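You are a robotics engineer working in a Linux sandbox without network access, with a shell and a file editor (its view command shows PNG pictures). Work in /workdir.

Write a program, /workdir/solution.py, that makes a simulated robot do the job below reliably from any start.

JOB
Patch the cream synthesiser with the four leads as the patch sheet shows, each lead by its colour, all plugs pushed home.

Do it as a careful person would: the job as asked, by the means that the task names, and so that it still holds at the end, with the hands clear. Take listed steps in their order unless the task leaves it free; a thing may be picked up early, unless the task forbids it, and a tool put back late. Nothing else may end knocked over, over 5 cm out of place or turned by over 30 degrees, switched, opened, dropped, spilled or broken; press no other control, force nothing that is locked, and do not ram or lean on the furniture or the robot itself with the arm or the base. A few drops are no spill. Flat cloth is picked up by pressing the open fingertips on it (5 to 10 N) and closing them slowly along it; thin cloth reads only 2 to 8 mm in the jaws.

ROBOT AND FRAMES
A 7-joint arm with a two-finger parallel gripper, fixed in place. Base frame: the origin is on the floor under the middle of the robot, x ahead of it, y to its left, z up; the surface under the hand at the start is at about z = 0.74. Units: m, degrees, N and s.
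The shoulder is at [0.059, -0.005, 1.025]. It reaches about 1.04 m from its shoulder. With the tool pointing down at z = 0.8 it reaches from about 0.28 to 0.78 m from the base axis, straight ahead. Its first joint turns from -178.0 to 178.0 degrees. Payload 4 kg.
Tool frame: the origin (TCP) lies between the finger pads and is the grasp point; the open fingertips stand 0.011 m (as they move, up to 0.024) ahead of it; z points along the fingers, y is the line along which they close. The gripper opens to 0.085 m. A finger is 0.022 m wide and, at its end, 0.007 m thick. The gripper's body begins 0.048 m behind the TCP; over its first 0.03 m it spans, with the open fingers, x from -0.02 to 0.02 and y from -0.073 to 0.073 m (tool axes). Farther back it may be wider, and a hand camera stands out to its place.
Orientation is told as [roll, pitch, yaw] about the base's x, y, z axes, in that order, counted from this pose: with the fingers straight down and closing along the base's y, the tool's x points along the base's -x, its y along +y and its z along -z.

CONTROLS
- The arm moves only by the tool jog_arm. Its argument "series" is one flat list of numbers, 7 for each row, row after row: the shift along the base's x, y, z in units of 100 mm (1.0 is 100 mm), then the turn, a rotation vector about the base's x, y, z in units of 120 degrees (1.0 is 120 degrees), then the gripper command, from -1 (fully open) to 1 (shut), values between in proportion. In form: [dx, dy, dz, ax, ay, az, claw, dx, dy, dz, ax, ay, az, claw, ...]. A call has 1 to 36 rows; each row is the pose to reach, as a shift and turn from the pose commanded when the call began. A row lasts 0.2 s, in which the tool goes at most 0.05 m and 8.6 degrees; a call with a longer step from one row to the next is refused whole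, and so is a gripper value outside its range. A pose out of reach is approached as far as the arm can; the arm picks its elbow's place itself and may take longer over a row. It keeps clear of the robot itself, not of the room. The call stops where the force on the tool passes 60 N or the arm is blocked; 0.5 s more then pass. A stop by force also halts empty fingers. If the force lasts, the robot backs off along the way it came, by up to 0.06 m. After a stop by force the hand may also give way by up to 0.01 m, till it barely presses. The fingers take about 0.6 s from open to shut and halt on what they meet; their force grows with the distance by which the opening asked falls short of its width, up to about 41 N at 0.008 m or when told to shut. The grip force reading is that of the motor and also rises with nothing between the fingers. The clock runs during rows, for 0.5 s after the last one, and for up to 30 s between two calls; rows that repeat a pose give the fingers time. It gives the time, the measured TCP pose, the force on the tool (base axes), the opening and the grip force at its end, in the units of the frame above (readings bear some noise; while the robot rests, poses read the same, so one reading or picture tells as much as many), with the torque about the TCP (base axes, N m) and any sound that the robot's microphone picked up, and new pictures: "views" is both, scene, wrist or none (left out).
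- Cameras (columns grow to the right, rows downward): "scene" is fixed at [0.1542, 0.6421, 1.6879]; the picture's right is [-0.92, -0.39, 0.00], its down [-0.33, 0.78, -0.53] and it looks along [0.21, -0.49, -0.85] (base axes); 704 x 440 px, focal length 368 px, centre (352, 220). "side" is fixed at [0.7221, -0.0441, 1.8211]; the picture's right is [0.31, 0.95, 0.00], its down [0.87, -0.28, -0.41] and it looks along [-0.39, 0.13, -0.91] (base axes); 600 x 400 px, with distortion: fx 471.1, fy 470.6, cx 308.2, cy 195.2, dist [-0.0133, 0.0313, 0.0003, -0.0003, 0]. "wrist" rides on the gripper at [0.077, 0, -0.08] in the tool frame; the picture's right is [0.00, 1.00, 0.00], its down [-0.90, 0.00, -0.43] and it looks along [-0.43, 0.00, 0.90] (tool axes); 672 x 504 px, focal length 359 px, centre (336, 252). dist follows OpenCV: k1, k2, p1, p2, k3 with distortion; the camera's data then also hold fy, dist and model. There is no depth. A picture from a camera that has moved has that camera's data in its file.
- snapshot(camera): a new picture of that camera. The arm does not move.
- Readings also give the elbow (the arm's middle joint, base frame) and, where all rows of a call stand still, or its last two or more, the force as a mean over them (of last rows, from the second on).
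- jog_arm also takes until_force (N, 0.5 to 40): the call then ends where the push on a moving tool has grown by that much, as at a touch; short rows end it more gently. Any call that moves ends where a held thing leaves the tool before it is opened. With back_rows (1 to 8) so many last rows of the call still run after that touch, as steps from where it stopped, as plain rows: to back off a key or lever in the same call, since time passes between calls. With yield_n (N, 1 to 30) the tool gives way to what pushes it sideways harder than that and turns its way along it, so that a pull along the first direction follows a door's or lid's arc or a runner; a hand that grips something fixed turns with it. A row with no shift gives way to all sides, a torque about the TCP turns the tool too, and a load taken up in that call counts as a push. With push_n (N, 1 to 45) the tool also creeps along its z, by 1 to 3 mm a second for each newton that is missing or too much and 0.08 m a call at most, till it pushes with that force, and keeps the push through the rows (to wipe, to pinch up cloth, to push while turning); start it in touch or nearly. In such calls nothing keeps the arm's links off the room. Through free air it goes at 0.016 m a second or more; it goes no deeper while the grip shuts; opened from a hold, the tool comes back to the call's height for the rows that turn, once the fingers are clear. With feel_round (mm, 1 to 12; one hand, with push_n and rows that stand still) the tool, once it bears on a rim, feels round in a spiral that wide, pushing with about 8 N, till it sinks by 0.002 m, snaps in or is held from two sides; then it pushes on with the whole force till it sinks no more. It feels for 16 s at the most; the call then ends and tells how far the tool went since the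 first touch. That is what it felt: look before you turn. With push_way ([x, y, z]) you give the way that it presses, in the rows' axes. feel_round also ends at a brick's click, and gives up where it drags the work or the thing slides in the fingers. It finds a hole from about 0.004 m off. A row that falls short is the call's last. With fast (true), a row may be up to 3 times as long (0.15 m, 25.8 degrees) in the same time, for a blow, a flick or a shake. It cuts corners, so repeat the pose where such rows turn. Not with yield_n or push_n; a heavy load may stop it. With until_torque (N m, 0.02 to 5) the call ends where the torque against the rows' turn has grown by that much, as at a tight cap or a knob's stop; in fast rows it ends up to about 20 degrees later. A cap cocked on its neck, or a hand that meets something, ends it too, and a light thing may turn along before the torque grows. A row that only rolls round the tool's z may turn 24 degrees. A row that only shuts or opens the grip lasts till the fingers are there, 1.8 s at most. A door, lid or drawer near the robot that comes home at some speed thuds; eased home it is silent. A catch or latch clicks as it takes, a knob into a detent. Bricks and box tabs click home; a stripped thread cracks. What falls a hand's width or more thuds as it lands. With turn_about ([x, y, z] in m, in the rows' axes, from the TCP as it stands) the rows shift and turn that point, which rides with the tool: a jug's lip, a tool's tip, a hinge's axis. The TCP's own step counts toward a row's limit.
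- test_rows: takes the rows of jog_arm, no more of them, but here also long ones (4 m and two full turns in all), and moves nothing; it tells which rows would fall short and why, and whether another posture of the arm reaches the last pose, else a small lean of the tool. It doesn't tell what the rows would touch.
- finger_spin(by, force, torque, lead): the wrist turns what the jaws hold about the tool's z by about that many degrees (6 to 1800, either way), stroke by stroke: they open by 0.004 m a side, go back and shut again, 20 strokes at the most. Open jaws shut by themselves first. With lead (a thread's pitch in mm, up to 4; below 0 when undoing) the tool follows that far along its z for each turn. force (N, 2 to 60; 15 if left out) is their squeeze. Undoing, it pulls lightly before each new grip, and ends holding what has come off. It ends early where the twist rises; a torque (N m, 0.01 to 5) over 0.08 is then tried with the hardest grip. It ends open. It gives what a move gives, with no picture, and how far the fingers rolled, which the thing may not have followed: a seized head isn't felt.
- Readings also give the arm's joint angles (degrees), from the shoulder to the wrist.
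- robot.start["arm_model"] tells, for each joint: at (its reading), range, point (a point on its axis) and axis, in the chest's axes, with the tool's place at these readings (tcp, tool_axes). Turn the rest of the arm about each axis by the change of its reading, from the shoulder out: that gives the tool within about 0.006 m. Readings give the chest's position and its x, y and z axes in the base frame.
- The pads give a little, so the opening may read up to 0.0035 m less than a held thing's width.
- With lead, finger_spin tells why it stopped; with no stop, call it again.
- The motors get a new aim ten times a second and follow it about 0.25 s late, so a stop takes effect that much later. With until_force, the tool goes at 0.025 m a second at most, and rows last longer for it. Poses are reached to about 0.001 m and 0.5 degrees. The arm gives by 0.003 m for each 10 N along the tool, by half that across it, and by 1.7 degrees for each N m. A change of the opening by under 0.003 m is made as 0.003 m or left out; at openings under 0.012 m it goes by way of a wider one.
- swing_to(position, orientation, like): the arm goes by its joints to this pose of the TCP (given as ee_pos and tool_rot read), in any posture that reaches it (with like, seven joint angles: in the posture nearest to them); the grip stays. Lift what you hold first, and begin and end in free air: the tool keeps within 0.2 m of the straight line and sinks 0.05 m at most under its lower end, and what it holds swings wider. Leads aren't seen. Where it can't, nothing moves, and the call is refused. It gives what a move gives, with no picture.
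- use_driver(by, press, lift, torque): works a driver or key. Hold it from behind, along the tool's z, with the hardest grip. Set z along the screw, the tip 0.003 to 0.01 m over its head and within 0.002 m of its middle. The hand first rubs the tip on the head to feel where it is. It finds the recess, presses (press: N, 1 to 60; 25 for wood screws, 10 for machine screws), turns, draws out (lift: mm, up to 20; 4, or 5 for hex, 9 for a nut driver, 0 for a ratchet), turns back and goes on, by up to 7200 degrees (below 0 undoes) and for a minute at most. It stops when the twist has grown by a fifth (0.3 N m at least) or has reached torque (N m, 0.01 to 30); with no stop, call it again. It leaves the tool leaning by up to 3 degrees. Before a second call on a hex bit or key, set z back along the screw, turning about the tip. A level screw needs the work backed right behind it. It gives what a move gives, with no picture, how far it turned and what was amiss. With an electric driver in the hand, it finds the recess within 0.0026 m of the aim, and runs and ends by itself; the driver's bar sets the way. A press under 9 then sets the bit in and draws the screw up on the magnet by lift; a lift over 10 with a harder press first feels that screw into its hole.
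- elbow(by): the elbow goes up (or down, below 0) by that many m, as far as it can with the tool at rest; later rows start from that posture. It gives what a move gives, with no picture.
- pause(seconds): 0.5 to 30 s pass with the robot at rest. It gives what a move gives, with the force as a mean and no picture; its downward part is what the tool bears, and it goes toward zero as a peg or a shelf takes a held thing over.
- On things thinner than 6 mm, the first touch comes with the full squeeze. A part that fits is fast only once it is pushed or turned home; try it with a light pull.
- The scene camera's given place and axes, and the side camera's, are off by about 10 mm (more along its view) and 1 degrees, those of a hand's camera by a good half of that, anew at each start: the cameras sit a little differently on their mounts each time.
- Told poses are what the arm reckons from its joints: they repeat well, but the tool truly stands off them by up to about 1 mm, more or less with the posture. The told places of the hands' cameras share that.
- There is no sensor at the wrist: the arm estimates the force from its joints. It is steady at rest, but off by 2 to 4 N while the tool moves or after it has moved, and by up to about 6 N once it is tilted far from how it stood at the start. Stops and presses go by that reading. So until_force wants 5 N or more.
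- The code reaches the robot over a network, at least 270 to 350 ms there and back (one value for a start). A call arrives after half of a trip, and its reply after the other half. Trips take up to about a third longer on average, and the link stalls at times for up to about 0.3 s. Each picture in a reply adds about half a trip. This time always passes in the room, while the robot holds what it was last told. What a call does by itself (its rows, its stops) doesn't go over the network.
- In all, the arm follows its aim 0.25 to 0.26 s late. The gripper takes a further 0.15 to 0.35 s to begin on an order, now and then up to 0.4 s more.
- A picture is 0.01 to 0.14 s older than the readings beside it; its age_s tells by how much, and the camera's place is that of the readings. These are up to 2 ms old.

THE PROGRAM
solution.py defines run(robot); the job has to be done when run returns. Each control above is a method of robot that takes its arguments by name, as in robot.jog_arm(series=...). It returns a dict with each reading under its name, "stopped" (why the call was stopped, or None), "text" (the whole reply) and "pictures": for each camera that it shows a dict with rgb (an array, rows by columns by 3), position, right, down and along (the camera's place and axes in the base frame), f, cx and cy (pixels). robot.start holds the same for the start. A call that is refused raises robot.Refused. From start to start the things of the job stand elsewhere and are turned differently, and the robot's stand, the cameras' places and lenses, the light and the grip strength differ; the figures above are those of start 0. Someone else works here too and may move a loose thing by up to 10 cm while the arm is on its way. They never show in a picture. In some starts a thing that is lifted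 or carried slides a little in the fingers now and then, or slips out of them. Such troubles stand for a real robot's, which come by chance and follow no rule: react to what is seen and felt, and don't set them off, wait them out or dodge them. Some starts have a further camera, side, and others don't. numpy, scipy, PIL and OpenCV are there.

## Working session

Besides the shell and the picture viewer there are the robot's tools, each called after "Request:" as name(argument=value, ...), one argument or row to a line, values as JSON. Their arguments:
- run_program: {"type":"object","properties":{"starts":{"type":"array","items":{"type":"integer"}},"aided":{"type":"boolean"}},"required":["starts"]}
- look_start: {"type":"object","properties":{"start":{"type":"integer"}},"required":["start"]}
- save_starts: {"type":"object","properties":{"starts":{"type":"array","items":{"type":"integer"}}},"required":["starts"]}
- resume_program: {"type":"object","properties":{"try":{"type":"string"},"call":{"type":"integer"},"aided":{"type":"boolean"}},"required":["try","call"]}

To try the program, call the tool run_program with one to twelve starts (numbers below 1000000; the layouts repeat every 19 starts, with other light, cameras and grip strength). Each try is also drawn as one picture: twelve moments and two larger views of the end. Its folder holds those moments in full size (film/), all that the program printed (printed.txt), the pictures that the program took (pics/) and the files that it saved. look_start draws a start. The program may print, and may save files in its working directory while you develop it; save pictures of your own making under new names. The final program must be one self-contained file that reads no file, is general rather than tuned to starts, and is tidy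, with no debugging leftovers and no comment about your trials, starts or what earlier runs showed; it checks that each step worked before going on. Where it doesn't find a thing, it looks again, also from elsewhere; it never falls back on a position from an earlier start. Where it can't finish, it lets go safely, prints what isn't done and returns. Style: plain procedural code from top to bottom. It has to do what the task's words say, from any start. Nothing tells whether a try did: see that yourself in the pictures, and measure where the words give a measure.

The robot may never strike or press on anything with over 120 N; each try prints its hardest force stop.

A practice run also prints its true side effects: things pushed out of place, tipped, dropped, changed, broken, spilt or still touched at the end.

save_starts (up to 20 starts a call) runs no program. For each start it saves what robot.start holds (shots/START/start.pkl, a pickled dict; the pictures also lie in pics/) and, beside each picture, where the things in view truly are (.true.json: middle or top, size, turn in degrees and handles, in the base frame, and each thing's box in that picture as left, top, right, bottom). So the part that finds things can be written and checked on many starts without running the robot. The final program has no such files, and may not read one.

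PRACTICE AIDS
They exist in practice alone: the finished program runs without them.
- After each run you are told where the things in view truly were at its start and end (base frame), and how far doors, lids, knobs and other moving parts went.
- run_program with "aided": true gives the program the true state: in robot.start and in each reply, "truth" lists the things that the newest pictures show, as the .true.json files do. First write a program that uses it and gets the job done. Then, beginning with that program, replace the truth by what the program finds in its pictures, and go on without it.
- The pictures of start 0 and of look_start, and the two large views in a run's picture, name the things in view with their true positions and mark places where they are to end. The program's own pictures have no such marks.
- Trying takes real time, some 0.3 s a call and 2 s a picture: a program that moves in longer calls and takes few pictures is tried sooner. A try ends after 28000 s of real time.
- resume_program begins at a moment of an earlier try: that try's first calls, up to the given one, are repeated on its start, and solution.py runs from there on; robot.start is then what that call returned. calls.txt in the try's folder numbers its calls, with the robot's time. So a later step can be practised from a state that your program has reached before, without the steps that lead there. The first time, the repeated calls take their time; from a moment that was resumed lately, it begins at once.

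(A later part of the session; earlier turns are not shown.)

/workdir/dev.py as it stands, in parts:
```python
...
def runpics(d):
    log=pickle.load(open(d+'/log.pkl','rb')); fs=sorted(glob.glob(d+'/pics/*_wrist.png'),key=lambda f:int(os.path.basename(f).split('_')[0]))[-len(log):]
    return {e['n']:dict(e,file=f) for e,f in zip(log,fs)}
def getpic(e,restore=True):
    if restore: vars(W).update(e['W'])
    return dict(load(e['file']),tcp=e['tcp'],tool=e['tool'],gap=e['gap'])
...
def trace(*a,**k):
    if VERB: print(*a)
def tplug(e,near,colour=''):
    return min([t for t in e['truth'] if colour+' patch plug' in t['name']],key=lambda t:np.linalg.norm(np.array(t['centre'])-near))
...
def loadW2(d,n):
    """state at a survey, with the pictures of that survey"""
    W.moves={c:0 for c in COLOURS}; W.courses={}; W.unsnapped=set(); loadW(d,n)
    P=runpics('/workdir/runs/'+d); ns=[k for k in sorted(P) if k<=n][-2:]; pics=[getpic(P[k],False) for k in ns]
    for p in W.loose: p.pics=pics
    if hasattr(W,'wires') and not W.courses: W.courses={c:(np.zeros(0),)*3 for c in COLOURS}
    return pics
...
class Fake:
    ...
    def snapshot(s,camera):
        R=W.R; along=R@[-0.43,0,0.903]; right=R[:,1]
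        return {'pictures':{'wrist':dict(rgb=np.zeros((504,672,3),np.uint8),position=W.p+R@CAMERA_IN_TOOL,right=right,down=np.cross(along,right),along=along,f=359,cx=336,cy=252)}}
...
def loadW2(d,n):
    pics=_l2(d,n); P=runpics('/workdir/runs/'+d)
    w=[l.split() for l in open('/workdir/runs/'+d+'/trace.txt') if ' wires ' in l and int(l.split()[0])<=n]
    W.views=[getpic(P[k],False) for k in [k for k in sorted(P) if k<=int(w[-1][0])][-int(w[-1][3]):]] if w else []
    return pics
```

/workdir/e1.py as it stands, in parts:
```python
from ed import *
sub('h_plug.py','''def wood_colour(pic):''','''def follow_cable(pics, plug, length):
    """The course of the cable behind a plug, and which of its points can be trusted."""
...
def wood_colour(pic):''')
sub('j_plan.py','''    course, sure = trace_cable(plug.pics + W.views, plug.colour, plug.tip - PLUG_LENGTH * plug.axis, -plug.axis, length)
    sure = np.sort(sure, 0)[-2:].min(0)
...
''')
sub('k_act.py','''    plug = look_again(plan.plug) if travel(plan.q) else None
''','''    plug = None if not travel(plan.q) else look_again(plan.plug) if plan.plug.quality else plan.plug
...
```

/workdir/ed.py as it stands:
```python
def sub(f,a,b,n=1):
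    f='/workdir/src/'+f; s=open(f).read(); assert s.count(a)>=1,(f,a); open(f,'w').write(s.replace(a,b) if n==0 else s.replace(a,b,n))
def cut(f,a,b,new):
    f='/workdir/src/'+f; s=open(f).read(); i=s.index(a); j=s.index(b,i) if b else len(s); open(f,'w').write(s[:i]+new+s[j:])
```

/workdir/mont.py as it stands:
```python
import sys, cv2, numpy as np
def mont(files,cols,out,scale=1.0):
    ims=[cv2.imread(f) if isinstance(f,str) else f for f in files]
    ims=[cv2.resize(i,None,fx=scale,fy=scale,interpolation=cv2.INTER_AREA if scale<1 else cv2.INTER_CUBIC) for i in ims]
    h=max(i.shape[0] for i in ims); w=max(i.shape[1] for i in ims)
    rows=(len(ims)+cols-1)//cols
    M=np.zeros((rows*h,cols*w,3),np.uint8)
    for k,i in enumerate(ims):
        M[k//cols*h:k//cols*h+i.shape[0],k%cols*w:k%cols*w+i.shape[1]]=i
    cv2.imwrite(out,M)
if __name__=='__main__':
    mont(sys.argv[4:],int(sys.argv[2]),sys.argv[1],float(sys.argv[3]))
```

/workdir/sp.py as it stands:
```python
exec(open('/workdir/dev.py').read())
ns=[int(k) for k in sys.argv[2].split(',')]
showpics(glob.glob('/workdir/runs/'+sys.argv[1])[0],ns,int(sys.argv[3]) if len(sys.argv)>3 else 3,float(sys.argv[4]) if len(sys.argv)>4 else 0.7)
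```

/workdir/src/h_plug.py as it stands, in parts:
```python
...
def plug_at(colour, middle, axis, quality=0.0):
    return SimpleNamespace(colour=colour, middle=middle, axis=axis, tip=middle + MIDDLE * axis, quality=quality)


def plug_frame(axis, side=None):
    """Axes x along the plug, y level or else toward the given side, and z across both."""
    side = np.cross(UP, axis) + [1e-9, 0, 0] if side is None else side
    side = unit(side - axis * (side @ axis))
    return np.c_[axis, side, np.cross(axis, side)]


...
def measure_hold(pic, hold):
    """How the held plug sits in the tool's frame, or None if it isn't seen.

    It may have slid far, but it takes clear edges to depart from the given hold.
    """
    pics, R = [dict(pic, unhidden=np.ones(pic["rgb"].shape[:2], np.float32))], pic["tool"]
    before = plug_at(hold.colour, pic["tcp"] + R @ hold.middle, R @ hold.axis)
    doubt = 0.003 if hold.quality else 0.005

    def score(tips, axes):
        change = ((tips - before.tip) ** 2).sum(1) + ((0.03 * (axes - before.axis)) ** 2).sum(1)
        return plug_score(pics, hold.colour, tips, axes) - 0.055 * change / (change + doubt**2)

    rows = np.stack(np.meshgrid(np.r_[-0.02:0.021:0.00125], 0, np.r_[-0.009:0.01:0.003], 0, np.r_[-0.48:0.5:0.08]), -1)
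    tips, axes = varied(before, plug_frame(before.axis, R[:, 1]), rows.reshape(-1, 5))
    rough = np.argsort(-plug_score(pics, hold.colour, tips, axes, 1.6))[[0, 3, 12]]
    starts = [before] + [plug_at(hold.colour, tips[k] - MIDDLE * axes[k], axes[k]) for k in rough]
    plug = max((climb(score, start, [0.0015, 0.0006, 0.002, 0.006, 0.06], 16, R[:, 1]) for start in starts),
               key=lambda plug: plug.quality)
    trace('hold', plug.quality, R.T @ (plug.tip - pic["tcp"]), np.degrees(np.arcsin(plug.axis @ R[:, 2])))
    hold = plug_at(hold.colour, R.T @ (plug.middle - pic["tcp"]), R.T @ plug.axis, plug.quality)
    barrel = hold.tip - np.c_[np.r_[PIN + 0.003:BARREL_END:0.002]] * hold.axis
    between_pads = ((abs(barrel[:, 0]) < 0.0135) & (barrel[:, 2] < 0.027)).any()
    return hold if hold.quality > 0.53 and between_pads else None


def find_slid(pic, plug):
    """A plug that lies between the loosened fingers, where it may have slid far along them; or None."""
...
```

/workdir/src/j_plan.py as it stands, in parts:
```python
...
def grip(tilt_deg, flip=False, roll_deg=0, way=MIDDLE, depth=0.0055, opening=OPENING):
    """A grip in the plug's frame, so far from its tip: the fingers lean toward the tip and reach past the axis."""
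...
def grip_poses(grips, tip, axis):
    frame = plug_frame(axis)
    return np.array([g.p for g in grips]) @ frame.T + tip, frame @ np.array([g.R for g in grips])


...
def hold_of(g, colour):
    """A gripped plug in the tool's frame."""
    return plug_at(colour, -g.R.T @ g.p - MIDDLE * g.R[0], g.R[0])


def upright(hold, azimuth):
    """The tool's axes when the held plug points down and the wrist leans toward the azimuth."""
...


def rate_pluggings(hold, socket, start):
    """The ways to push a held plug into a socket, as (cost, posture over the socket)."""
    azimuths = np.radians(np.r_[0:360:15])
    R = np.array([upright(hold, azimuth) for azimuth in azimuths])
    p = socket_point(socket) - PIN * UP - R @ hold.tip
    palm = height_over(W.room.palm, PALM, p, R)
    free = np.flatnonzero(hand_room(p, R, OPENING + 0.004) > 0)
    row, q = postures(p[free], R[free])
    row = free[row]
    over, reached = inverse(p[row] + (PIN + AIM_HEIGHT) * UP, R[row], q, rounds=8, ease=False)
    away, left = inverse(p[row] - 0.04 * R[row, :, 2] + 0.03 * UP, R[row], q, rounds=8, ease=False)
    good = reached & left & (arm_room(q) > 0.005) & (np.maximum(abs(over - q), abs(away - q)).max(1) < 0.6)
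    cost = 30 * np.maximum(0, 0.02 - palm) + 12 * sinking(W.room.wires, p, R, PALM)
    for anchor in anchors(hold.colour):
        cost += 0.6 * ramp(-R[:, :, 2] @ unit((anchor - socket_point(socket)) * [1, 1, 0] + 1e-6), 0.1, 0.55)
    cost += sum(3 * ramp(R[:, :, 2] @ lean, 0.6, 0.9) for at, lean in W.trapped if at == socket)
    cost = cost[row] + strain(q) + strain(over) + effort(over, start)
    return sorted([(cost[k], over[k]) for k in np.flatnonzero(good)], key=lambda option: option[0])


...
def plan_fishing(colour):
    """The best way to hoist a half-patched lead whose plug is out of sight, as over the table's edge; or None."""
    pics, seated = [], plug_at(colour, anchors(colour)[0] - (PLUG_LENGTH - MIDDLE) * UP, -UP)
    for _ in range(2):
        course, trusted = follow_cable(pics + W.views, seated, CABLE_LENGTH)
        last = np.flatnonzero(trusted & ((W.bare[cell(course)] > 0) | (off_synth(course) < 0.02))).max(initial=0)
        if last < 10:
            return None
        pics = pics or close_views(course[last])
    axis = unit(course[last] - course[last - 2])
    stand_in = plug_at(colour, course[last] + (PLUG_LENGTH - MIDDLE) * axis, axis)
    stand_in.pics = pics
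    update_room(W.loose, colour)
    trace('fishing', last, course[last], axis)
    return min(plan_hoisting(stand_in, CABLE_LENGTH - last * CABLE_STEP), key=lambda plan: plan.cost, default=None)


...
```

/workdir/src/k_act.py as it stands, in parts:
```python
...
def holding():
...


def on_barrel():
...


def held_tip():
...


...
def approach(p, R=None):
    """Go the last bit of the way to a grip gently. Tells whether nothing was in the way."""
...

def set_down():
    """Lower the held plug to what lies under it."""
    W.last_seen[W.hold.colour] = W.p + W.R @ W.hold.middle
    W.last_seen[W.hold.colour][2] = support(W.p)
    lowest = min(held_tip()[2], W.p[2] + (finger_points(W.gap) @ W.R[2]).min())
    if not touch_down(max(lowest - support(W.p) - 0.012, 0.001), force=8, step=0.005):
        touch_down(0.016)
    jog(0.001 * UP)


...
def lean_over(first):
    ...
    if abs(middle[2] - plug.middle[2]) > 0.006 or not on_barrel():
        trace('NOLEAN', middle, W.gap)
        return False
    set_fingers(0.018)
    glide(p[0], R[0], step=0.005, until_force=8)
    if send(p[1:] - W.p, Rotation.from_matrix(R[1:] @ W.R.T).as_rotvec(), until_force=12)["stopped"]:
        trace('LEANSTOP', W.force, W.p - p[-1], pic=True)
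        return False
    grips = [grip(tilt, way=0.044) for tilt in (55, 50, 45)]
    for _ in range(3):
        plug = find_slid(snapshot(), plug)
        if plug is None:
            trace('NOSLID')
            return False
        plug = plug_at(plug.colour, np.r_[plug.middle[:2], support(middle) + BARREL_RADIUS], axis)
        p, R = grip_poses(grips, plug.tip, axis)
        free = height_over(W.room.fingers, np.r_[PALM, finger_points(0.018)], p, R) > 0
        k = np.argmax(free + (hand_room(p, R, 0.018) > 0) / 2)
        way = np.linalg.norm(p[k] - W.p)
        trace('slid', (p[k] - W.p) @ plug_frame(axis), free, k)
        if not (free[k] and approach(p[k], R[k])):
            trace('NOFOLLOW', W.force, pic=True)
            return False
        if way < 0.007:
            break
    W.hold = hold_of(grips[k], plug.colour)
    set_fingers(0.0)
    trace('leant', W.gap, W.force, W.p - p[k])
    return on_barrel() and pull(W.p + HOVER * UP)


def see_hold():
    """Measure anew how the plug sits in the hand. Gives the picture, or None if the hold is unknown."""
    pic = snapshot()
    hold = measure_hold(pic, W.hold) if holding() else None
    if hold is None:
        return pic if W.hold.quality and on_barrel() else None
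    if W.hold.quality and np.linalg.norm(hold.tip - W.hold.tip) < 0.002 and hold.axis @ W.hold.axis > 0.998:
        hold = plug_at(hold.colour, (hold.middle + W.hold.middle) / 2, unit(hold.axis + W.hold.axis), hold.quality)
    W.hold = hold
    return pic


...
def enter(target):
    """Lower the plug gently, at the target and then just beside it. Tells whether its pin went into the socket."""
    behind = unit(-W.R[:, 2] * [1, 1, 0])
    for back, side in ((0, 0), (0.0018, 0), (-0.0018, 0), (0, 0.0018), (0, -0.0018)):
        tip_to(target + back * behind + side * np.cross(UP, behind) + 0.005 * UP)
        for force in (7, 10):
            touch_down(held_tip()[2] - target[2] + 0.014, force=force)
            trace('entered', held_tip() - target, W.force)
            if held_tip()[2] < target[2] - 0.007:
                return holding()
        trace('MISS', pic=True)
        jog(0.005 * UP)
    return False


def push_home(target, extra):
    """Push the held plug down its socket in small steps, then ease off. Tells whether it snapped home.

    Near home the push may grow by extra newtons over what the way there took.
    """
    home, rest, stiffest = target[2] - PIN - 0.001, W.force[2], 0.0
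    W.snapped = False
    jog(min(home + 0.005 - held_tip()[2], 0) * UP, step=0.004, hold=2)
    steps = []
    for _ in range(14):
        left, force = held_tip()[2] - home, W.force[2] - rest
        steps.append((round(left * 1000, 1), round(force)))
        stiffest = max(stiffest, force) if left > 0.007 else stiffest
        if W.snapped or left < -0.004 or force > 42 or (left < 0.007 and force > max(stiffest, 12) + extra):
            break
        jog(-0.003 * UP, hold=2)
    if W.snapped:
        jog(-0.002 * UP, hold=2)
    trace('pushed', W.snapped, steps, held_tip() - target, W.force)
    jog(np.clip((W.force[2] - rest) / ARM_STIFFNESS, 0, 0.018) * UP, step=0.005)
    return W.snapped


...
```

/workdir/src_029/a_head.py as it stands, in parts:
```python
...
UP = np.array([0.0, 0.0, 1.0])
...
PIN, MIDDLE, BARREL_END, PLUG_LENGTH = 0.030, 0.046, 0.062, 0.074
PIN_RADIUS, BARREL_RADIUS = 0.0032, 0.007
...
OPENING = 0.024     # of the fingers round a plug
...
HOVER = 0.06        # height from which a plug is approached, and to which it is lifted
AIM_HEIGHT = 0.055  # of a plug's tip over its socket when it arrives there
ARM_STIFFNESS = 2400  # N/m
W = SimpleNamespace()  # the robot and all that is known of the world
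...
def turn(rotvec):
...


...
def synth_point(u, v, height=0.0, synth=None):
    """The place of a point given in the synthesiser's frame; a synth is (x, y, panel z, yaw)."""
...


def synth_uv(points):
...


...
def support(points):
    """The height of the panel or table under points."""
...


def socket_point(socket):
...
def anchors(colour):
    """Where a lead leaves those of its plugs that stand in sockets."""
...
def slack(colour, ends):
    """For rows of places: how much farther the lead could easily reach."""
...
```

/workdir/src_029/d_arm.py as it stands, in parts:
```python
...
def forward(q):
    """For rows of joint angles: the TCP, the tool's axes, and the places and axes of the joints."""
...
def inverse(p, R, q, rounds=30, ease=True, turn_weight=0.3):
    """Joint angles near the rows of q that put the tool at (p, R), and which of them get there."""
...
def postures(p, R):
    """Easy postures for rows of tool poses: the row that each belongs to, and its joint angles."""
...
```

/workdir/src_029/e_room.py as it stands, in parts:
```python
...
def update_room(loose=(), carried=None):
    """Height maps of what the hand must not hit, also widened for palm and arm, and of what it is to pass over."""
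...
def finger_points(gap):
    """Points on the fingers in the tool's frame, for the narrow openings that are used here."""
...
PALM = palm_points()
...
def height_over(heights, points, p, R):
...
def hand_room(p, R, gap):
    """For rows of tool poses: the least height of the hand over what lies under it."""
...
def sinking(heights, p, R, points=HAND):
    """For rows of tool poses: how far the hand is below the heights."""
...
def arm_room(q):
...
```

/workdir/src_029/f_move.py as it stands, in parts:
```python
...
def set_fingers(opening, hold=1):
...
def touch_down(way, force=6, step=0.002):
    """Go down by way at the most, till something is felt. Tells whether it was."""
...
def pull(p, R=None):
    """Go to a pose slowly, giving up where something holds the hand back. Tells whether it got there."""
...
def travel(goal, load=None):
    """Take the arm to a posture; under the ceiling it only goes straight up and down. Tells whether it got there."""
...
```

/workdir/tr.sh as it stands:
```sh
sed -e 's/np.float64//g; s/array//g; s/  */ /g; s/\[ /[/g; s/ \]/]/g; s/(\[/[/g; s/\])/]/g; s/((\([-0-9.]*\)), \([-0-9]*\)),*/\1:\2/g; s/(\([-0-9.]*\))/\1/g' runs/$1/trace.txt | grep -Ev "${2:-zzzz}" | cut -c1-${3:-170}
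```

View /workdir/v/a.png

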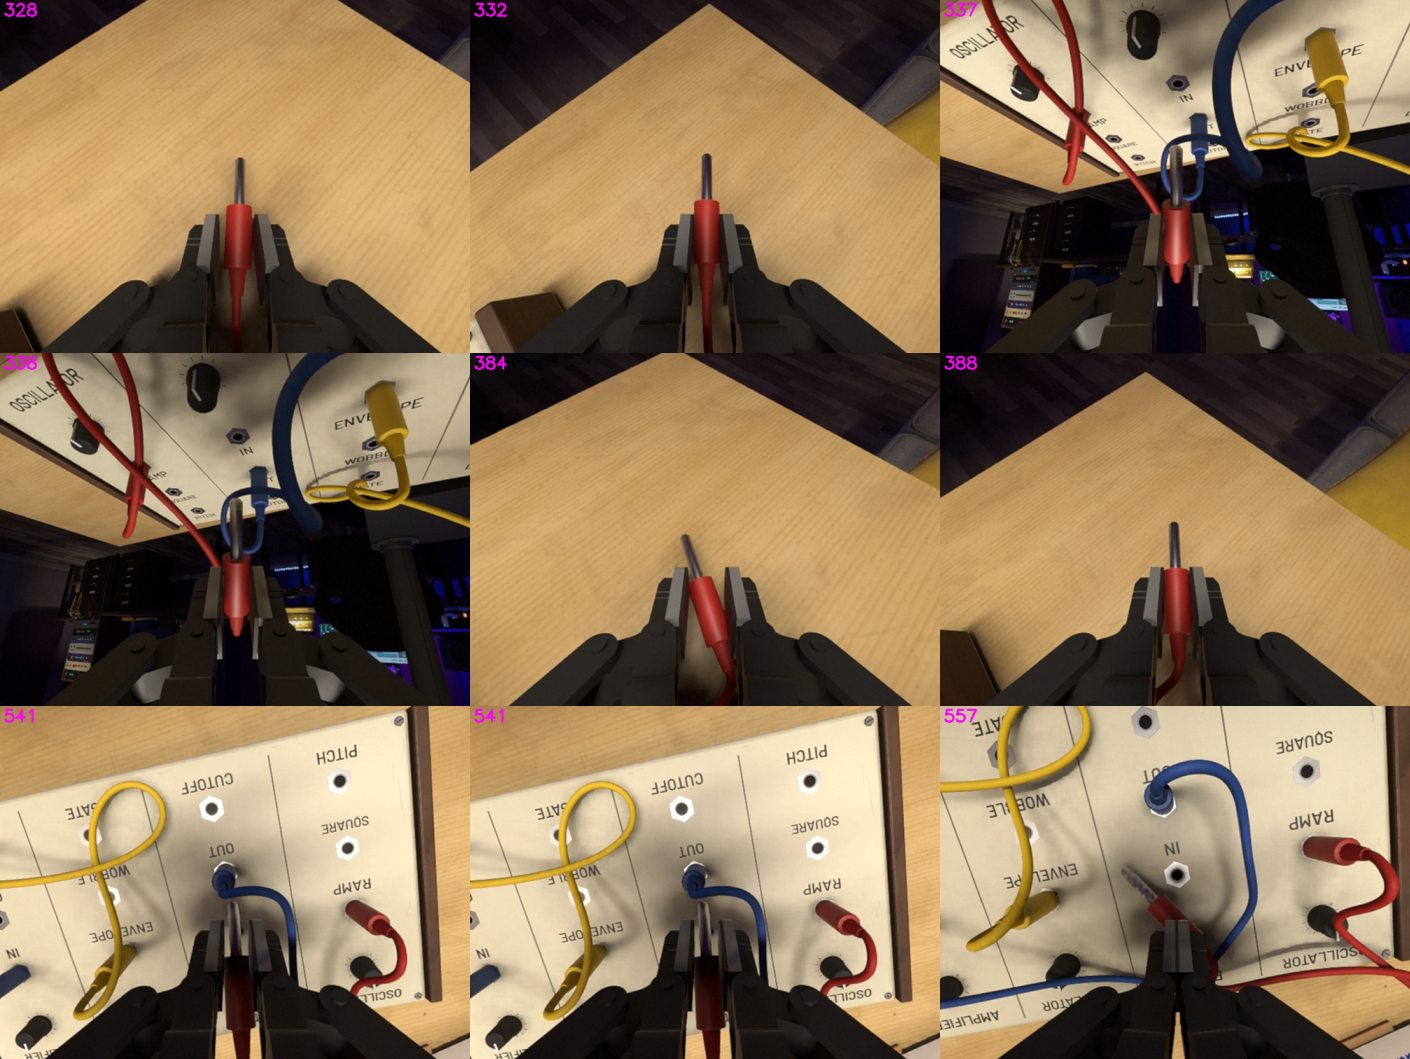

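```bash
cd /workdir; sh tr.sh 029_start43 'zzzz' 170 | grep -E "slid|leant|hold|GIVEUP|plan" | awk '$1>=307' | cut -c1-110 | head -70; cat > t43.py <<'E'
exec(open('dev.py').read())
loadW2('029_start43',361)
update_room([], 'red')
for way in (0.046,0.05,0.054,0.058):
  for t in (40,45,48,50,52,55,60,66):
    o=rate_pluggings(hold_of(grip(t,way=way),'red'),(1,0),W.q); print(way,t,len(o),[(round(float(c),2),round(float(np.degrees(np.arctan2(*(-forward(q[None])[1][0][[1,0],2]))-W.synth[3]))%360)) for c,q in o[:4]])
E
python3 t43.py
```

```text
307 733 plan 2.8802 (-15, False, 0, 0.046) 0.024 True (1, 0) [67. 45. -5. 84. 25. 56. 69.]
326 784 slid [-0.0467 0.0066 0.0003] [False False True] 2
328 791 slid [-0.0024 -0.0018 0.] [False False True] 2
330 795 leant 0.0135 [1.1 -1.3 0.2] [0.0001 -0.0001 0.0003]
332 798 hold 0.8546 [0.0284 0.0013 0.0578] 47.0186
337 818 hold 0.7616 [0.046 0. 0.0257] 6.7838
338 818 GIVEUP 0.0135
361 871 plan 2.9132 (15, False, 0, 0.046) 0.024 True (1, 0) [50. 57. -7. 55. 1. 72. 128.]
380 923 slid [-0.0137 -0.0029 -0.0029] [True True True] 0
382 926 slid [-0.0124 -0.002 0.0011] [True True True] 0
384 929 slid [-0.0106 -0.0018 0.001] [True True True] 1
386 934 leant 0.014 [1.6 -0.8 1.7] [0. -0. 0.0016]
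388 937 hold 0.7863 [0.0197 -0.0007 0.0553] 50.8152
389 937 GIVEUP 0.014
411 995 plan 2.772 (15, False, 0, 0.046) 0.024 True (1, 0) [48. 64. -1. 41. -11. 81. 117.]
429 1044 slid [-0.0287 -0.0042 -0.0017] [True True True] 0
431 1049 slid [-0.0265 -0.0042 0.0001] [True True True] 0
433 1054 slid [-0.0208 -0.004 0.0017] [True True True] 2
435 1059 leant 0.014 [1.5 -0.9 0.3] [0.0004 0.0002 -0.0001]
437 1062 hold 0.7796 [0.0161 0.0015 0.044] 45.8119
438 1062 GIVEUP 0.014
459 1117 plan 2.6373 (15, False, 0, 0.046) 0.024 True (1, 0) [50. 66. -1. 37. -13. 82. 111.]
477 1162 slid [-0.0445 -0.0057 -0.0023] [True True True] 0
479 1169 slid [-0.0271 -0.0051 0.0007] [True True True] 0
481 1173 slid [-0.0205 -0.0046 -0.0003] [True True True] 0
483 1179 leant 0.014 [0.1 -0.4 3.2] [0.0001 0.0004 0.0007]
485 1182 hold 0.7786 [0.009 0.0005 0.0446] 55.4388
486 1182 GIVEUP 0.014
507 1233 plan 3.1017 (-15, False, 0, 0.046) 0.024 True (1, 0) [60. 54. -6. 63. 23. 60. 94.]
526 1282 slid [-0.0327 -0.0075 -0.0024] [True True True] 0
528 1287 slid [-0.0239 -0.006 -0.] [True True True] 0
530 1292 slid [-0.0201 -0.0047 0.0008] [True True True] 1
532 1297 leant 0.014 [0.5 -1.4 0.8] [-0.0008 -0.0004 0.0001]
534 1300 hold 0.5527 [-0.0265 0.0015 0.054] 76.3341
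539 1310 hold 0.4672 [-0.0258 0.0011 0.0539] 78.185
541 1314 hold 0.5893 [-0.035 -0.0009 0.0568] 85.8004
562 1348 GIVEUP 0.0
577 1393 plan 1.3509 (55, False, 0, 0.046) 0.024 False (2, 1) [2. 59. 18. 82. 17. 85. -148.]
586 1415 hold 0.883 [0.0247 0.0001 0.0631] 52.351
590 1424 hold 0.8865 [0.0249 -0.0004 0.0634] 52.1351
592 1428 hold 0.8475 [0.025 -0. 0.0628] 52.0769
613 1477 plan 1.9411 (46, False, 0, 0.046) 0.024 False (1, 2) [29. 40. 18. 111. 15. 59. -147.]
623 1504 hold 0.8534 [0.0326 0.0004 0.0579] 44.4216
627 1521 hold 0.7022 [0.032 0.0021 0.0582] 44.4098
629 1525 hold 0.7229 [0.0317 0.0015 0.0579] 43.4823
660 1598 plan 3.0188 (40, False, 10, 0.046) 0.024 False (1, 0) [30. 52. -14. 59. 11. 93. 152.]
669 1626 hold 0.8022 [0.0341 0.0001 0.0568] 39.8876
670 1626 GIVEUP 0.014
690 1681 plan 4.235 (15, False, 25, 0.046) 0.024 True (1, 0) [53. 38. 4. 87. 24. 64. 133.]
722 1774 plan 6.0588 (3, True) 0.024 True None [42. 69. -2. 28. 2. 83. -54.]
753 1863 plan 3.8881 (0, False, 0, 0.046) 0.024 True (1, 0) [45. 56. -8. 58. 7. 66. 147.]
773 1925 slid [-0.0108 -0.0026 -0.0032] [True True True] 0
775 1928 slid [-0.012 -0.0019 0.0013] [True True True] 0
777 1931 slid [-0.0117 -0.0021 0.0004] [True True True] 0
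779 1936 leant 0.014 [0.6 -3.1 1.2] [0.0006 0.0005 0.0008]
781 1939 hold 0.7662 [0.0153 0.0012 0.0539] 55.8084
784 1947 GIVEUP 0.014
806 1998 plan 3.2831 (15, False, 0, 0.046) 0.024 True (1, 0) [47. 71. -2. 25. -10. 94. 133.]
827 2052 slid [-0.0087 -0.001 -0.0014] [True True True] 0
829 2055 slid [-0.0078 -0.0004 0.0003] [True True True] 0
831 2057 slid [-0.0082 -0.0007 -0.0004] [True True True] 0
833 2062 leant 0.014 [0.7 -2.3 2.4] [0.0001 0.0001 0.0008]
835 2065 hold 0.7885 [0.0168 0.0009 0.0563] 55.2649
838 2073 GIVEUP 0.014
859 2127 plan 3.4056 (0, False, 0, 0.046) 0.024 True (1, 0) [50. 56. -7. 58. 7. 66. 129.]
879 2183 slid [-0.0289 -0.0078 -0.0028] [True True True] 0
881 2188 slid [-0.0215 -0.0064 0.0026] [False True True] 2
883 2192 slid [-0.0187 -0.0055 -0.0002] [False False True] 2
885 2198 leant 0.014 [1.8 -2.6 3.] [0.0004 0. 0.0004]
887 2202 hold 0.6468 [0.0103 -0.0018 0.044] 36.8861
0.046 40 6 [(1.92, 66), (1.92, 66), (1.93, 66), (1.94, 66)]
0.046 45 12 [(1.53, 66), (1.53, 66), (1.53, 66), (1.53, 66)]
0.046 48 38 [(1.33, 66), (1.33, 66), (1.33, 66), (1.34, 66)]
0.046 50 37 [(1.2, 66), (1.2, 66), (1.21, 66), (1.23, 66)]
0.046 52 46 [(1.09, 66), (1.09, 66), (1.1, 66), (1.12, 66)]
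0.046 55 75 [(0.96, 66), (0.96, 66), (0.98, 66), (1.02, 66)]
0.046 60 119 [(0.87, 66), (0.87, 66), (0.89, 66), (0.9, 81)]
0.046 66 143 [(0.74, 96), (0.75, 96), (0.75, 81), (0.75, 81)]
0.05 40 6 [(1.77, 66), (1.77, 66), (1.78, 66), (1.79, 66)]
0.05 45 44 [(1.36, 51), (1.36, 51), (1.37, 66), (1.37, 66)]
0.05 48 52 [(1.17, 66), (1.18, 66), (1.18, 66), (1.18, 66)]
0.05 50 51 [(1.07, 66), (1.07, 66), (1.07, 66), (1.09, 66)]
0.05 52 80 [(1.0, 66), (1.0, 66), (1.01, 66), (1.04, 66)]
0.05 55 82 [(0.92, 66), (0.92, 66), (0.93, 66), (0.97, 66)]
0.05 60 122 [(0.82, 66), (0.82, 66), (0.85, 66), (0.86, 81)]
0.05 66 143 [(0.7, 81), (0.71, 81), (0.71, 96), (0.71, 96)]
0.054 40 25 [(1.44, 51), (1.44, 51), (1.44, 51), (1.48, 51)]
0.054 45 51 [(1.19, 51), (1.19, 51), (1.21, 51), (1.24, 66)]
0.054 48 59 [(1.05, 51), (1.05, 51), (1.07, 51), (1.11, 66)]
0.054 50 73 [(0.97, 51), (0.97, 51), (0.99, 51), (1.03, 66)]
0.054 52 80 [(0.97, 66), (0.97, 66), (0.97, 66), (0.99, 66)]
0.054 55 92 [(0.88, 66), (0.88, 66), (0.89, 66), (0.93, 66)]
0.054 60 128 [(0.78, 66), (0.78, 66), (0.78, 51), (0.78, 51)]
0.054 66 143 [(0.66, 81), (0.66, 81), (0.67, 96), (0.67, 96)]
0.058 40 25 [(1.27, 51), (1.28, 51), (1.28, 51), (1.32, 51)]
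0.058 45 65 [(1.02, 51), (1.02, 51), (1.04, 51), (1.09, 51)]
0.058 48 65 [(0.94, 51), (0.94, 51), (0.96, 51), (1.01, 51)]
0.058 50 76 [(0.91, 51), (0.91, 51), (0.93, 51), (0.98, 51)]
0.058 52 90 [(0.93, 66), (0.93, 66), (0.93, 66), (0.95, 66)]
0.058 55 92 [(0.82, 51), (0.82, 51), (0.84, 66), (0.84, 66)]
0.058 60 134 [(0.73, 66), (0.73, 66), (0.73, 51), (0.73, 51)]
0.058 66 158 [(0.66, 81), (0.66, 81), (0.67, 66), (0.67, 66)]
```

```bash
cd /workdir; for d in runs/029_*; do echo -n "$d: "; sh tr.sh ${d#runs/} zzzz 100 | awk '$3=="slid"{gsub(/\[/,"",$4); s=s" "int($4*1000)} $3=="leant"{printf "(%s)",s; s=""} $3~/NOFOLLOW|NOSLID|LEANSTOP|NOLEAN|GIVEUP/{printf "%s %s@%s ",s,$3,$1; s=""}'; echo; done; sh tr.sh 029_start48 'holes|offset|again|entered|gripped|lifted|carried True|TEXT None : snap|known|stops so far|swept|wires|leant|slid|inspect' 130 | grep -B5 -E "GIVEUP"
```

```text
runs/029_start43: ( -6 -4)( 5 3)( -46 -2) GIVEUP@338 ( -13 -12 -10) GIVEUP@389 ( -28 -26 -20) GIVEUP@438 ( -44 -27 -20) GIVEUP@486 ( -32 -23 -20) GIVEUP@562  GIVEUP@670 ( -10 -12 -11) GIVEUP@784 ( -8 -7 -8) GIVEUP@838 ( -28 -21 -18) GIVEUP@888 ( 0)
runs/029_start44: ( 3)( 1)( 2)( -20 -7 -3)( 1)
runs/029_start45: ( -7 -6)( 0)
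runs/029_start46: ( 0)( 2)( 4)
runs/029_start48: ( 1)( -6 -7 -7)( 5)( -7 -5) GIVEUP@435 ( 4) GIVEUP@479 ( -14 -13 -12) GIVEUP@530 ( -2) GIVEUP@578 ( 21 20 21)( 0)
runs/029_start50:  NOLEAN@57 ( 6 7 9) GIVEUP@167 ( -11 -5)( -2)
runs/029_start51: ( -7 -6)( -7 -3)( 0)
runs/029_start52: ( -1)( 3)( -7 -7 -5)( 3)( -10 -6)
runs/029_start53: ( -1)( -1)( 2)( 1)( 2)
runs/029_start54: ( 2)( -1)( 0) NOSLID@389 ( -4)
runs/029_start56: ( 5)( -8 -1)
runs/029_start57:  LEANSTOP@141 ( -1)( 13 3)( -2) GIVEUP@606 
420 1021 pushed False [13.5:16 13.5:20 13.1:25 12.5:29 11.0:32 7.5:31 4.0:30 -15.6:-3] [0.0018 0.0011 -0.0466] [4.8 3.1 0.8]
425 1028 shifted 0.067 0.0156
429 1034 shifted 0.072 0.0
430 1034 TRAPPED
434 1040 shifted 0.046 0.0
435 1040 GIVEUP 0.0
450 1074 survey red [([0.4514, 0.2786, 0.8052], [-1. , -0.06, -0.02], 0.8)]
450 1074 plan 3.608 (15, False, 0, 0.046) 0.024 True (1, 0) [24. 42. -12. 78. 1. 73. 149.]
461 1106 SNAG [-0.0011 0.0039 0.021]
478 1142 hold 0.8165 [0.0373 0.001 0.051] 38.2761
479 1142 GIVEUP 0.0137
502 1206 survey red [([0.6022, 0.2948, 0.7471], [-0.95, -0.31, -0.01], 0.85)]
502 1206 plan 3.8292 (0, False, 0, 0.046) 0.024 True (1, 0) [17. 56. -27. 64. 24. 64. 155.]
529 1278 hold 0.7033 [0.0278 0.0012 0.0394] 36.3249
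530 1278 GIVEUP 0.0139
553 1344 survey red [([0.602 , 0.28 , 0.7478], [-0.97, -0.24, 0.05], 0.86)]
553 1344 plan 4.2084 (-15, False, 0, 0.037) 0.024 True (1, 0) [20. 45. -15. 85. 22. 41. 149.]
577 1408 hold 0.7812 [0.0307 0.0007 0.0532] 43.1656
578 1408 GIVEUP 0.0139
```

```bash
cd /workdir; sh tr.sh 029_start48 'zzzz' 150 | awk '$1>=380 && $1<=435' | grep -Ev "wires|again|holes|offset"; sh tr.sh 029_start48 'zzzz' 150 | grep pushed; grep -E "^(41[0-9]|42[0-5]) " runs/029_start48/calls.txt | cut -c1-150; python3 sp.py 029_start48 404,408,425,429,430,435 3 0.7
```

```text
381 952 carried True 0.0139
388 964 slid [-0.007 -0.0001 -0.0012] [True True True] 0
390 966 slid [-0.0052 -0.0011 0.0008] [True True True] 0
392 971 leant 0.0139 [2. -1.4 1.] [0.0003 0.0005 0.0005]
394 974 hold 0.7694 [0.0186 0.0021 0.0593] 55.3065
394 974 corner -0.0025 [-0.185 0.105] 0 False [-0.29 -0.01 0.01] [2.2 -1.1 -0.1]
400 988 hold 0.6803 [0.0546 0.0029 0.0508] 27.245
400 988 aim [-0.0001 0.0356 0.0418] 28.1908
403 995 TAUT [7.6 11.7 -5.1]
403 995 corner -0.0113 [-0.185 0.105] 0 False [-0.05 0.02 0.13] [7.6 11.7 -5.1]
406 998 hold 0.4071 [0.0516 0.0001 0.0127] -4.7056
406 998 aim [0.0001 0.0042 0.0536] 0.8055
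408 1002 hold 0.3864 [0.0489 -0.0013 0.0243] 5.9915
408 1002 aim [0.0006 -0.0021 0.0181] 0.2861
410 1004 hold 0.3956 [0.0488 -0.0006 0.0202] 11.1465
410 1004 aim [-0.0001 -0.0006 0.0157] 0.3238
412 1009 entered [0.0001 0.0004 -0.0128] [3.9 0.9 3.8]
420 1021 pushed False [13.5:16 13.5:20 13.1:25 12.5:29 11.0:32 7.5:31 4.0:30 -15.6:-3] [0.0018 0.0011 -0.0466] [4.8 3.1 0.8]
425 1028 shifted 0.067 0.0156
429 1034 shifted 0.072 0.0
430 1034 TRAPPED
434 1040 shifted 0.046 0.0
435 1040 GIVEUP 0.0
60 146 pushed True [8.3:7 5.0:7 2.6:7] [-0.0009 0.0015 -0.0299] [-0.8 0.3 15.9]
207 535 pushed True [12.6:17 11.9:20 6.5:17 4.1:17 1.3:17] [0.0016 -0.0007 -0.0298] [-3.6 -4.2 22.1]
247 628 pushed True [7.3:6 4.8:6 1.6:7] [0.0002 0.0001 -0.0294] [1.5 -3.8 19.5]
303 763 pushed True [7.7:4 4.1:5 1.4:5] [-0.0007 -0. -0.0296] [-1.2 -3.5 14.1]
349 868 pushed True [8.6:6 5.6:7 2.4:6] [-0. 0.0001 -0.0295] [-4.7 -2.9 12.6]
420 1021 pushed False [13.5:16 13.5:20 13.1:25 12.5:29 11.0:32 7.5:31 4.0:30 -15.6:-3] [0.0018 0.0011 -0.0466] [4.8 3.1 0.8]
638 1574 pushed True [7.8:7 4.7:6 2.0:7] [0.0005 -0.0001 -0.0295] [1.8 -2.7 13.3]
676 1658 pushed True [11.4:14 6.3:9 3.8:10 1.1:12] [-0. 0.0014 -0.0299] [0.5 -2.1 26.]
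731 1788 pushed True [11.5:17 7.6:14 4.3:13 1.6:13] [-0.0007 -0.001 -0.0305] [-4.1 -5. 19.4]
410 1004.2 s snapshot
411 1006.1 s jog_arm
412 1008.9 s jog_arm
413 1011.0 s jog_arm
414 1012.3 s jog_arm
415 1013.8 s jog_arm
416 1015.2 s jog_arm
417 1016.6 s jog_arm
418 1018.1 s jog_arm
419 1019.5 s jog_arm
420 1020.9 s jog_arm
421 1022.0 s jog_arm
422 1023.9 s jog_arm
423 1025.3 s jog_arm
424 1028.0 s jog_arm
425 1028.3 s snapshot
```

View /workdir/v/a.png

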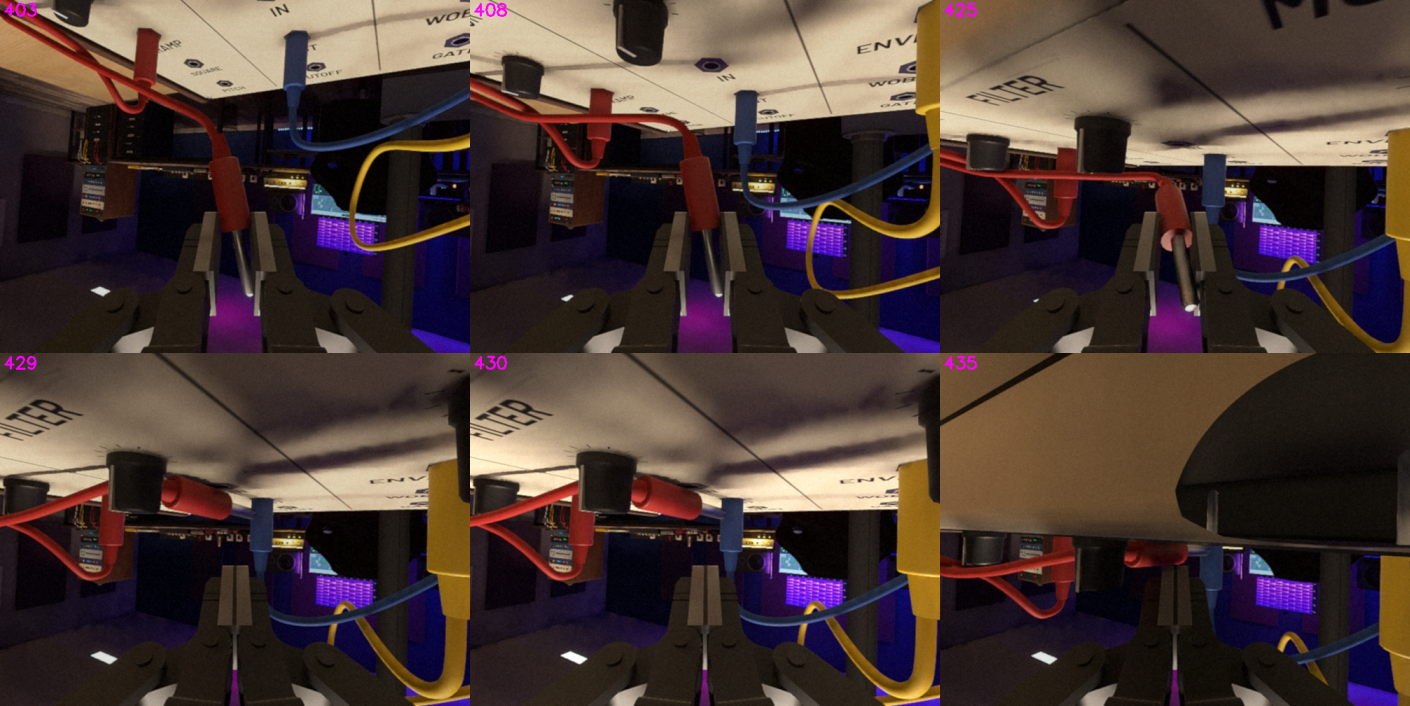

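```bash
cd /workdir; grep -h corner runs/029_*/trace.txt | awk '{print $4, $5,$6,$7,$8,$9}' | grep -c True;  grep corner runs/029_*/trace.txt | grep False | cut -c1-130; cat > t44.py <<'E'
exec(open('dev.py').read())
loadW2('029_start48',366) if os.path.exists('runs/029_start48/W366.pkl.gz') else None
f=max(f for f in glob.glob('runs/029_start48/W*.gz') if int(f[-10:-7])<394); loadW2('029_start48',int(f[-10:-7]))
e=runpics('runs/029_start48')[394]; getpic(e); W.p,W.R,W.q,W.gap=e['tcp'],e['tool'],e['q'],e['gap']
colour='red'; tail = W.hold.tip - PLUG_LENGTH * W.hold.axis; corner=np.array([-0.185,0.105])
update_room(carried=colour)
tails = np.array([synth_point(*(corner + out * np.sign(corner)), height) for out in (0.05, 0.03, 0.01) for height in np.r_[0.25:0.07:-0.03]])
p, R = tails - W.R @ tail, np.tile(W.R, (len(tails), 1, 1))
q, good = inverse(p, R, np.tile(W.q, (len(tails), 1)))
print(W.synth,W.p,W.R[:,2],tails[0]); print(good, slack(colour,tails).round(2), hand_room(p,R,W.gap).round(2), sinking(W.room.ceiling,p,R))
# failing hold measures against the truth
for d in sorted(glob.glob('runs/02[3-9]_*')+glob.glob('runs/018_*')):
    if not os.path.exists(d+'/log.pkl'): continue
    P=runpics(d)
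    for l in open(d+'/trace.txt'):
        w=l.split()
        if len(w)>3 and w[2]=='hold' and float(w[3])<0.6 and int(w[0]) in P and P[int(w[0])]['truth']:
            e=P[int(w[0])]; h=e['W']['hold']; mid=e['tcp']+e['tool']@(h.tip-0.037*h.axis)
            t=tplug(e,mid,h.colour); print(d[5:],w[0],w[3],'old q %.2f'%h.quality,'old hold off by mm',np.round(1000*(np.array(t['centre'])-mid)))
E
python3 t44.py
```

```text
45
runs/029_start43/trace.txt:222 539 corner 0.0323 [0.185 0.105] 0 False [0.3  0.04 0.01] [ 1.2 -1.5  0.2]
runs/029_start48/trace.txt:394 974 corner -0.0025 [-0.185  0.105] 0 False [-0.29 -0.01  0.01] [ 2.2 -1.1 -0.1]
runs/029_start48/trace.txt:403 995 corner -0.0113 [-0.185  0.105] 0 False [-0.05  0.02  0.13] [ 7.6 11.7 -5.1]
runs/029_start50/trace.txt:293 699 corner 0.0172 [0.185 0.105] 0 False [0.29 0.01 0.01] [-1.2  0.9 -0.9]
runs/029_start52/trace.txt:134 324 corner 0.0066 [0.185 0.105] 0 False [ 0.32 -0.01  0.01] [ 0.  -2.2  0.5]
runs/029_start53/trace.txt:611 1470 corner -0.0094 [0.185 0.105] 0 False [ 0.3  -0.05  0.01] [-0.7 -0.6 -3.1]
runs/029_start54/trace.txt:87 215 corner 0.0034 [0.185 0.105] 0 False [0.25 0.01 0.01] [-0.2  1.1 -0.5]
runs/029_start56/trace.txt:197 449 corner 0.0089 [-0.185  0.105] 0 False [-0.29 -0.02  0.01] [-2.4  1.7 -2.2]
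[ 0.4232  0.2239  0.7979 -1.5155] [0.3882 0.5252 0.8249] [-0.7063  0.4069 -0.5793] [0.565  0.4671 1.0479]
[False False False False False False False False False False False False False False False False False False] [0.08 0.1  0.12 0.14 0.16 0.17 0.1  0.12 0.14 0.16 0.18 0.19 0.11 0.14 0.16 0.18 0.2  0.22] [0.25 0.22 0.19 0.16 0.13 0.1  0.29 0.26 0.23 0.2  0.17 0.14 0.25 0.22 0.19 0.16 0.13 0.1 ] [0. 0. 0. 0. 0. 0. 0. 0. 0. 0. 0. 0. 0. 0. 0. 0. 0. 0.]
018_start21 373 0.5178 old q 0.71 old hold off by mm [1. 2. 1.]
018_start21 513 0.5993 old q 0.61 old hold off by mm [-1.  1.  1.]
018_start23 152 0.5347 old q 0.78 old hold off by mm [ 0. -1.  1.]
018_start23 154 0.5755 old q 0.53 old hold off by mm [-0. -0.  1.]
018_start30 106 0.5957 old q 0.62 old hold off by mm [-1.  1.  2.]
018_start36 112 0.5334 old q 0.79 old hold off by mm [ 1. -0.  3.]
018_start36 114 0.584 old q 0.53 old hold off by mm [-1.  1. -0.]
029_start43 534 0.5527 old q 0.00 old hold off by mm [ 19. -18.  -0.]
029_start43 539 0.4672 old q 0.55 old hold off by mm [-3.  0.  7.]
029_start43 541 0.5893 old q 0.55 old hold off by mm [-2.  0.  7.]
029_start48 406 0.4071 old q 0.68 old hold off by mm [ 3. -1. 16.]
029_start48 408 0.3864 old q 0.68 old hold off by mm [ 3.  0. 17.]
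029_start48 410 0.3956 old q 0.68 old hold off by mm [ 3. -1. 16.]
029_start50 166 0.5144 old q 0.00 old hold off by mm [-10.   3.   0.]
029_start57 565 0.5733 old q 0.73 old hold off by mm [ 3. -3.  2.]
029_start57 567 0.5295 old q 0.57 old hold off by mm [ 3. -3.  3.]
```

```bash
cd /workdir; cat > e2.py <<'E'
from ed import *
cut('k_act.py','''    p, R = tails - W.R @ tail, np.tile(W.R, (len(tails), 1, 1))
''','''def set_down():''','''    downward = Rotation.align_vectors([-UP], [W.R[:, 2]])[0].as_rotvec()
    for part in (0.0, 0.5, 1.0):  # a hand that leans reaches less far
        R = np.tile(turn(part * downward) @ W.R, (len(tails), 1, 1))
        p = tails - R @ tail
        q, good = inverse(p, R, np.tile(W.q, (len(tails), 1)))
        good &= (slack(colour, tails) > 0.02) & (np.minimum(hand_room(p, R, W.gap), arm_room(q)) > 0.02)
        if any(travel(q[k], W.hold) for k in np.flatnonzero(good & (sinking(W.room.ceiling, p, R) == 0))[:3]):
            break
    trace('corner', max(inside), corner, good.sum(), part, np.round([*synth_uv(W.p + W.R @ tail), (W.p + W.R @ tail - W.synth[:3])[2]], 2), W.force)


''')
sub('h_plug.py','''    doubt = 0.003 if hold.quality else 0.005
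''','''    doubt, enough = (0.003, 0.48) if hold.quality else (0.005, 0.53)
''')
sub('h_plug.py','hold.quality > 0.53 and between_pads','hold.quality > enough and between_pads')
sub('k_act.py','''        return pic if W.hold.quality and on_barrel() else None
''','''        return None
''')
cut('k_act.py','''    grips = [grip(tilt, way=0.044) for tilt in (55, 50, 45)]
''','''def see_hold():''','''    grips = [grip(tilt, way=0.044) for tilt in (55, 50, 45)]
    for look in range(4):  # the plug may slide along with the fingers as they follow it
        plug = find_slid(snapshot(), plug)
        if plug is None:
            trace('NOSLID')
            return False
        plug = plug_at(plug.colour, np.r_[plug.middle[:2], support(middle) + BARREL_RADIUS], axis)
        p, R = grip_poses(grips, plug.tip, axis)
        free = height_over(W.room.fingers, np.r_[PALM, finger_points(0.018)], p, R) > 0
        k = np.argmax(free + (hand_room(p, R, 0.018) > 0) / 2)
        lag = (p[k] - W.p) @ axis
        trace('slid', (p[k] - W.p) @ plug_frame(axis), free, k)
        if look == 3 or not free[k]:
            break
        if not approach(p[k], R[k]):
            trace('NOFOLLOW', W.force, pic=True)
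            return False
        if abs(lag) < 0.007:
            lag /= 2
            break
    if not -0.022 < lag < 0.016:
        trace('LAG', lag)
        return False
    W.hold = hold_of(grip(np.degrees(np.arcsin(W.R[:, 2] @ axis)), way=0.044 + lag), plug.colour)
    set_fingers(0.0)
    trace('leant', W.gap, W.force, lag)
    return on_barrel() and pull(W.p + HOVER * UP)


''')
sub('a_head.py','''ARM_STIFFNESS''','''ENTRY = 0.013       # how deep a pin goes into its socket before it is pushed
ARM_STIFFNESS''')
cut('j_plan.py','def rate_pluggings(','''    for anchor in anchors(hold.colour):''','''def home_poses(hold, socket, azimuths):
    R = np.array([upright(hold, azimuth) for azimuth in azimuths])
    return socket_point(socket) - PIN * UP - R @ hold.tip, R


def rate_pluggings(hold, socket, start):
    """The ways to push a held plug into a socket, as (cost, posture over the socket).

    Where the hold leaves the hand no room to go all the way, the plug is gripped anew once its pin has entered.
    """
    azimuths = np.radians(np.r_[0:360:15])
    first, first_R = home_poses(hold, socket, azimuths)
    p, R = home_poses(hold_of(grip(55), hold.colour), socket, azimuths)
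    direct = hand_room(first, first_R, OPENING + 0.004) > 0
    p[direct], R[direct] = first[direct], first_R[direct]
    palm = height_over(W.room.palm, PALM, p, R)
    free = np.flatnonzero((hand_room(p, R, OPENING + 0.004) > 0)
                          & (hand_room(first + (PIN - ENTRY + 0.002) * UP, first_R, OPENING) > 0))
    row, q = postures(p[free], R[free])
    row = free[row]
    over, reached = inverse(first[row] + (PIN + AIM_HEIGHT) * UP, first_R[row], q, rounds=10, ease=False)
    away, left = inverse(p[row] - 0.04 * R[row, :, 2] + 0.03 * UP, R[row], q, rounds=8, ease=False)
    good = reached & left & (arm_room(q) > 0.005) & (np.maximum(abs(over - q), abs(away - q)).max(1) < 0.7)
    cost = 1.5 * ~direct + 30 * np.maximum(0, 0.02 - palm) + 12 * sinking(W.room.wires, p, R, PALM)
''')
sub('k_act.py','touch_down(held_tip()[2] - target[2] + 0.014, force=force)','touch_down(held_tip()[2] - target[2] + ENTRY, force=force)')
sub('k_act.py','''def push_home(target, extra):''','''def make_room(target):
    """If the hand has no room to push the entered plug home as it holds it, grip it anew. Tells whether it is held."""
    home = target - PIN * UP - W.R @ W.hold.tip
    if hand_room(home[None], W.R[None], OPENING)[0] < -0.001:
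        set_fingers(OPENING)
        W.hold = hold_of(grip(55), W.hold.colour)
        R = upright(W.hold, np.arctan2(-W.R[1, 2], -W.R[0, 2]))
        pull(target - (ENTRY + 0.001) * UP - R @ W.hold.tip, R)
        set_fingers(0.0)
        trace('REGRIP', W.gap, W.force, pic=True)
    return holding()


def push_home(target, extra):''')
sub('k_act.py','''            continue
        if push_home(target, 10) or''','''            continue
        if not make_room(target):
            break
        if push_home(target, 10) or''')
E
python3 e2.py; sh build.sh; python3 t43.py | head -9; cat > t45.py <<'E'
exec(open('dev.py').read())
loadW2('029_start43',361)
update_room([], 'red')
for way,t in ((0.046,25),(0.046,30),(0.046,35),(0.035,50),(0.03,50),(0.025,50),(0.022,50),(0.022,55),(0.03,37)):
    o=rate_pluggings(hold_of(grip(t,way=way),'red'),(1,0),W.q); print(way,t,len(o),[(round(float(c),2),round(float(np.degrees(np.arctan2(*(-forward(q[None])[1][0][[1,0],2]))-W.synth[3]))%360)) for c,q in o[:4]])
E
python3 t45.py
```

```text
2048 solution.py
0.046 40 37 [(1.92, 66), (1.92, 66), (1.93, 66), (1.94, 66)]
0.046 45 52 [(1.53, 66), (1.53, 66), (1.53, 66), (1.53, 66)]
0.046 48 65 [(1.33, 66), (1.33, 66), (1.33, 66), (1.34, 66)]
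0.046 50 65 [(1.2, 66), (1.2, 66), (1.21, 66), (1.23, 66)]
0.046 52 76 [(1.09, 66), (1.09, 66), (1.1, 66), (1.12, 66)]
0.046 55 75 [(0.96, 66), (0.96, 66), (0.98, 66), (1.02, 66)]
0.046 60 120 [(0.87, 66), (0.87, 66), (0.89, 66), (0.9, 81)]
0.046 66 143 [(0.74, 96), (0.75, 96), (0.75, 81), (0.75, 81)]
0.05 40 45 [(1.77, 66), (1.77, 66), (1.78, 66), (1.79, 66)]
0.046 25 3 [(3.64, 66), (3.66, 66), (3.73, 66)]
0.046 30 13 [(3.12, 51), (3.13, 51), (3.13, 51), (3.13, 51)]
0.046 35 26 [(3.03, 51), (3.03, 51), (3.03, 51), (3.06, 36)]
0.035 50 79 [(2.54, 66), (2.54, 66), (2.54, 66), (2.57, 66)]
0.03 50 66 [(2.53, 66), (2.53, 66), (2.54, 66), (2.57, 66)]
0.025 50 59 [(2.52, 66), (2.52, 66), (2.53, 66), (2.56, 66)]
0.022 50 32 [(2.51, 66), (2.51, 66), (2.53, 66), (2.56, 66)]
0.022 55 72 [(2.45, 66), (2.45, 66), (2.47, 66), (2.51, 66)]
0.03 37 0 []
```

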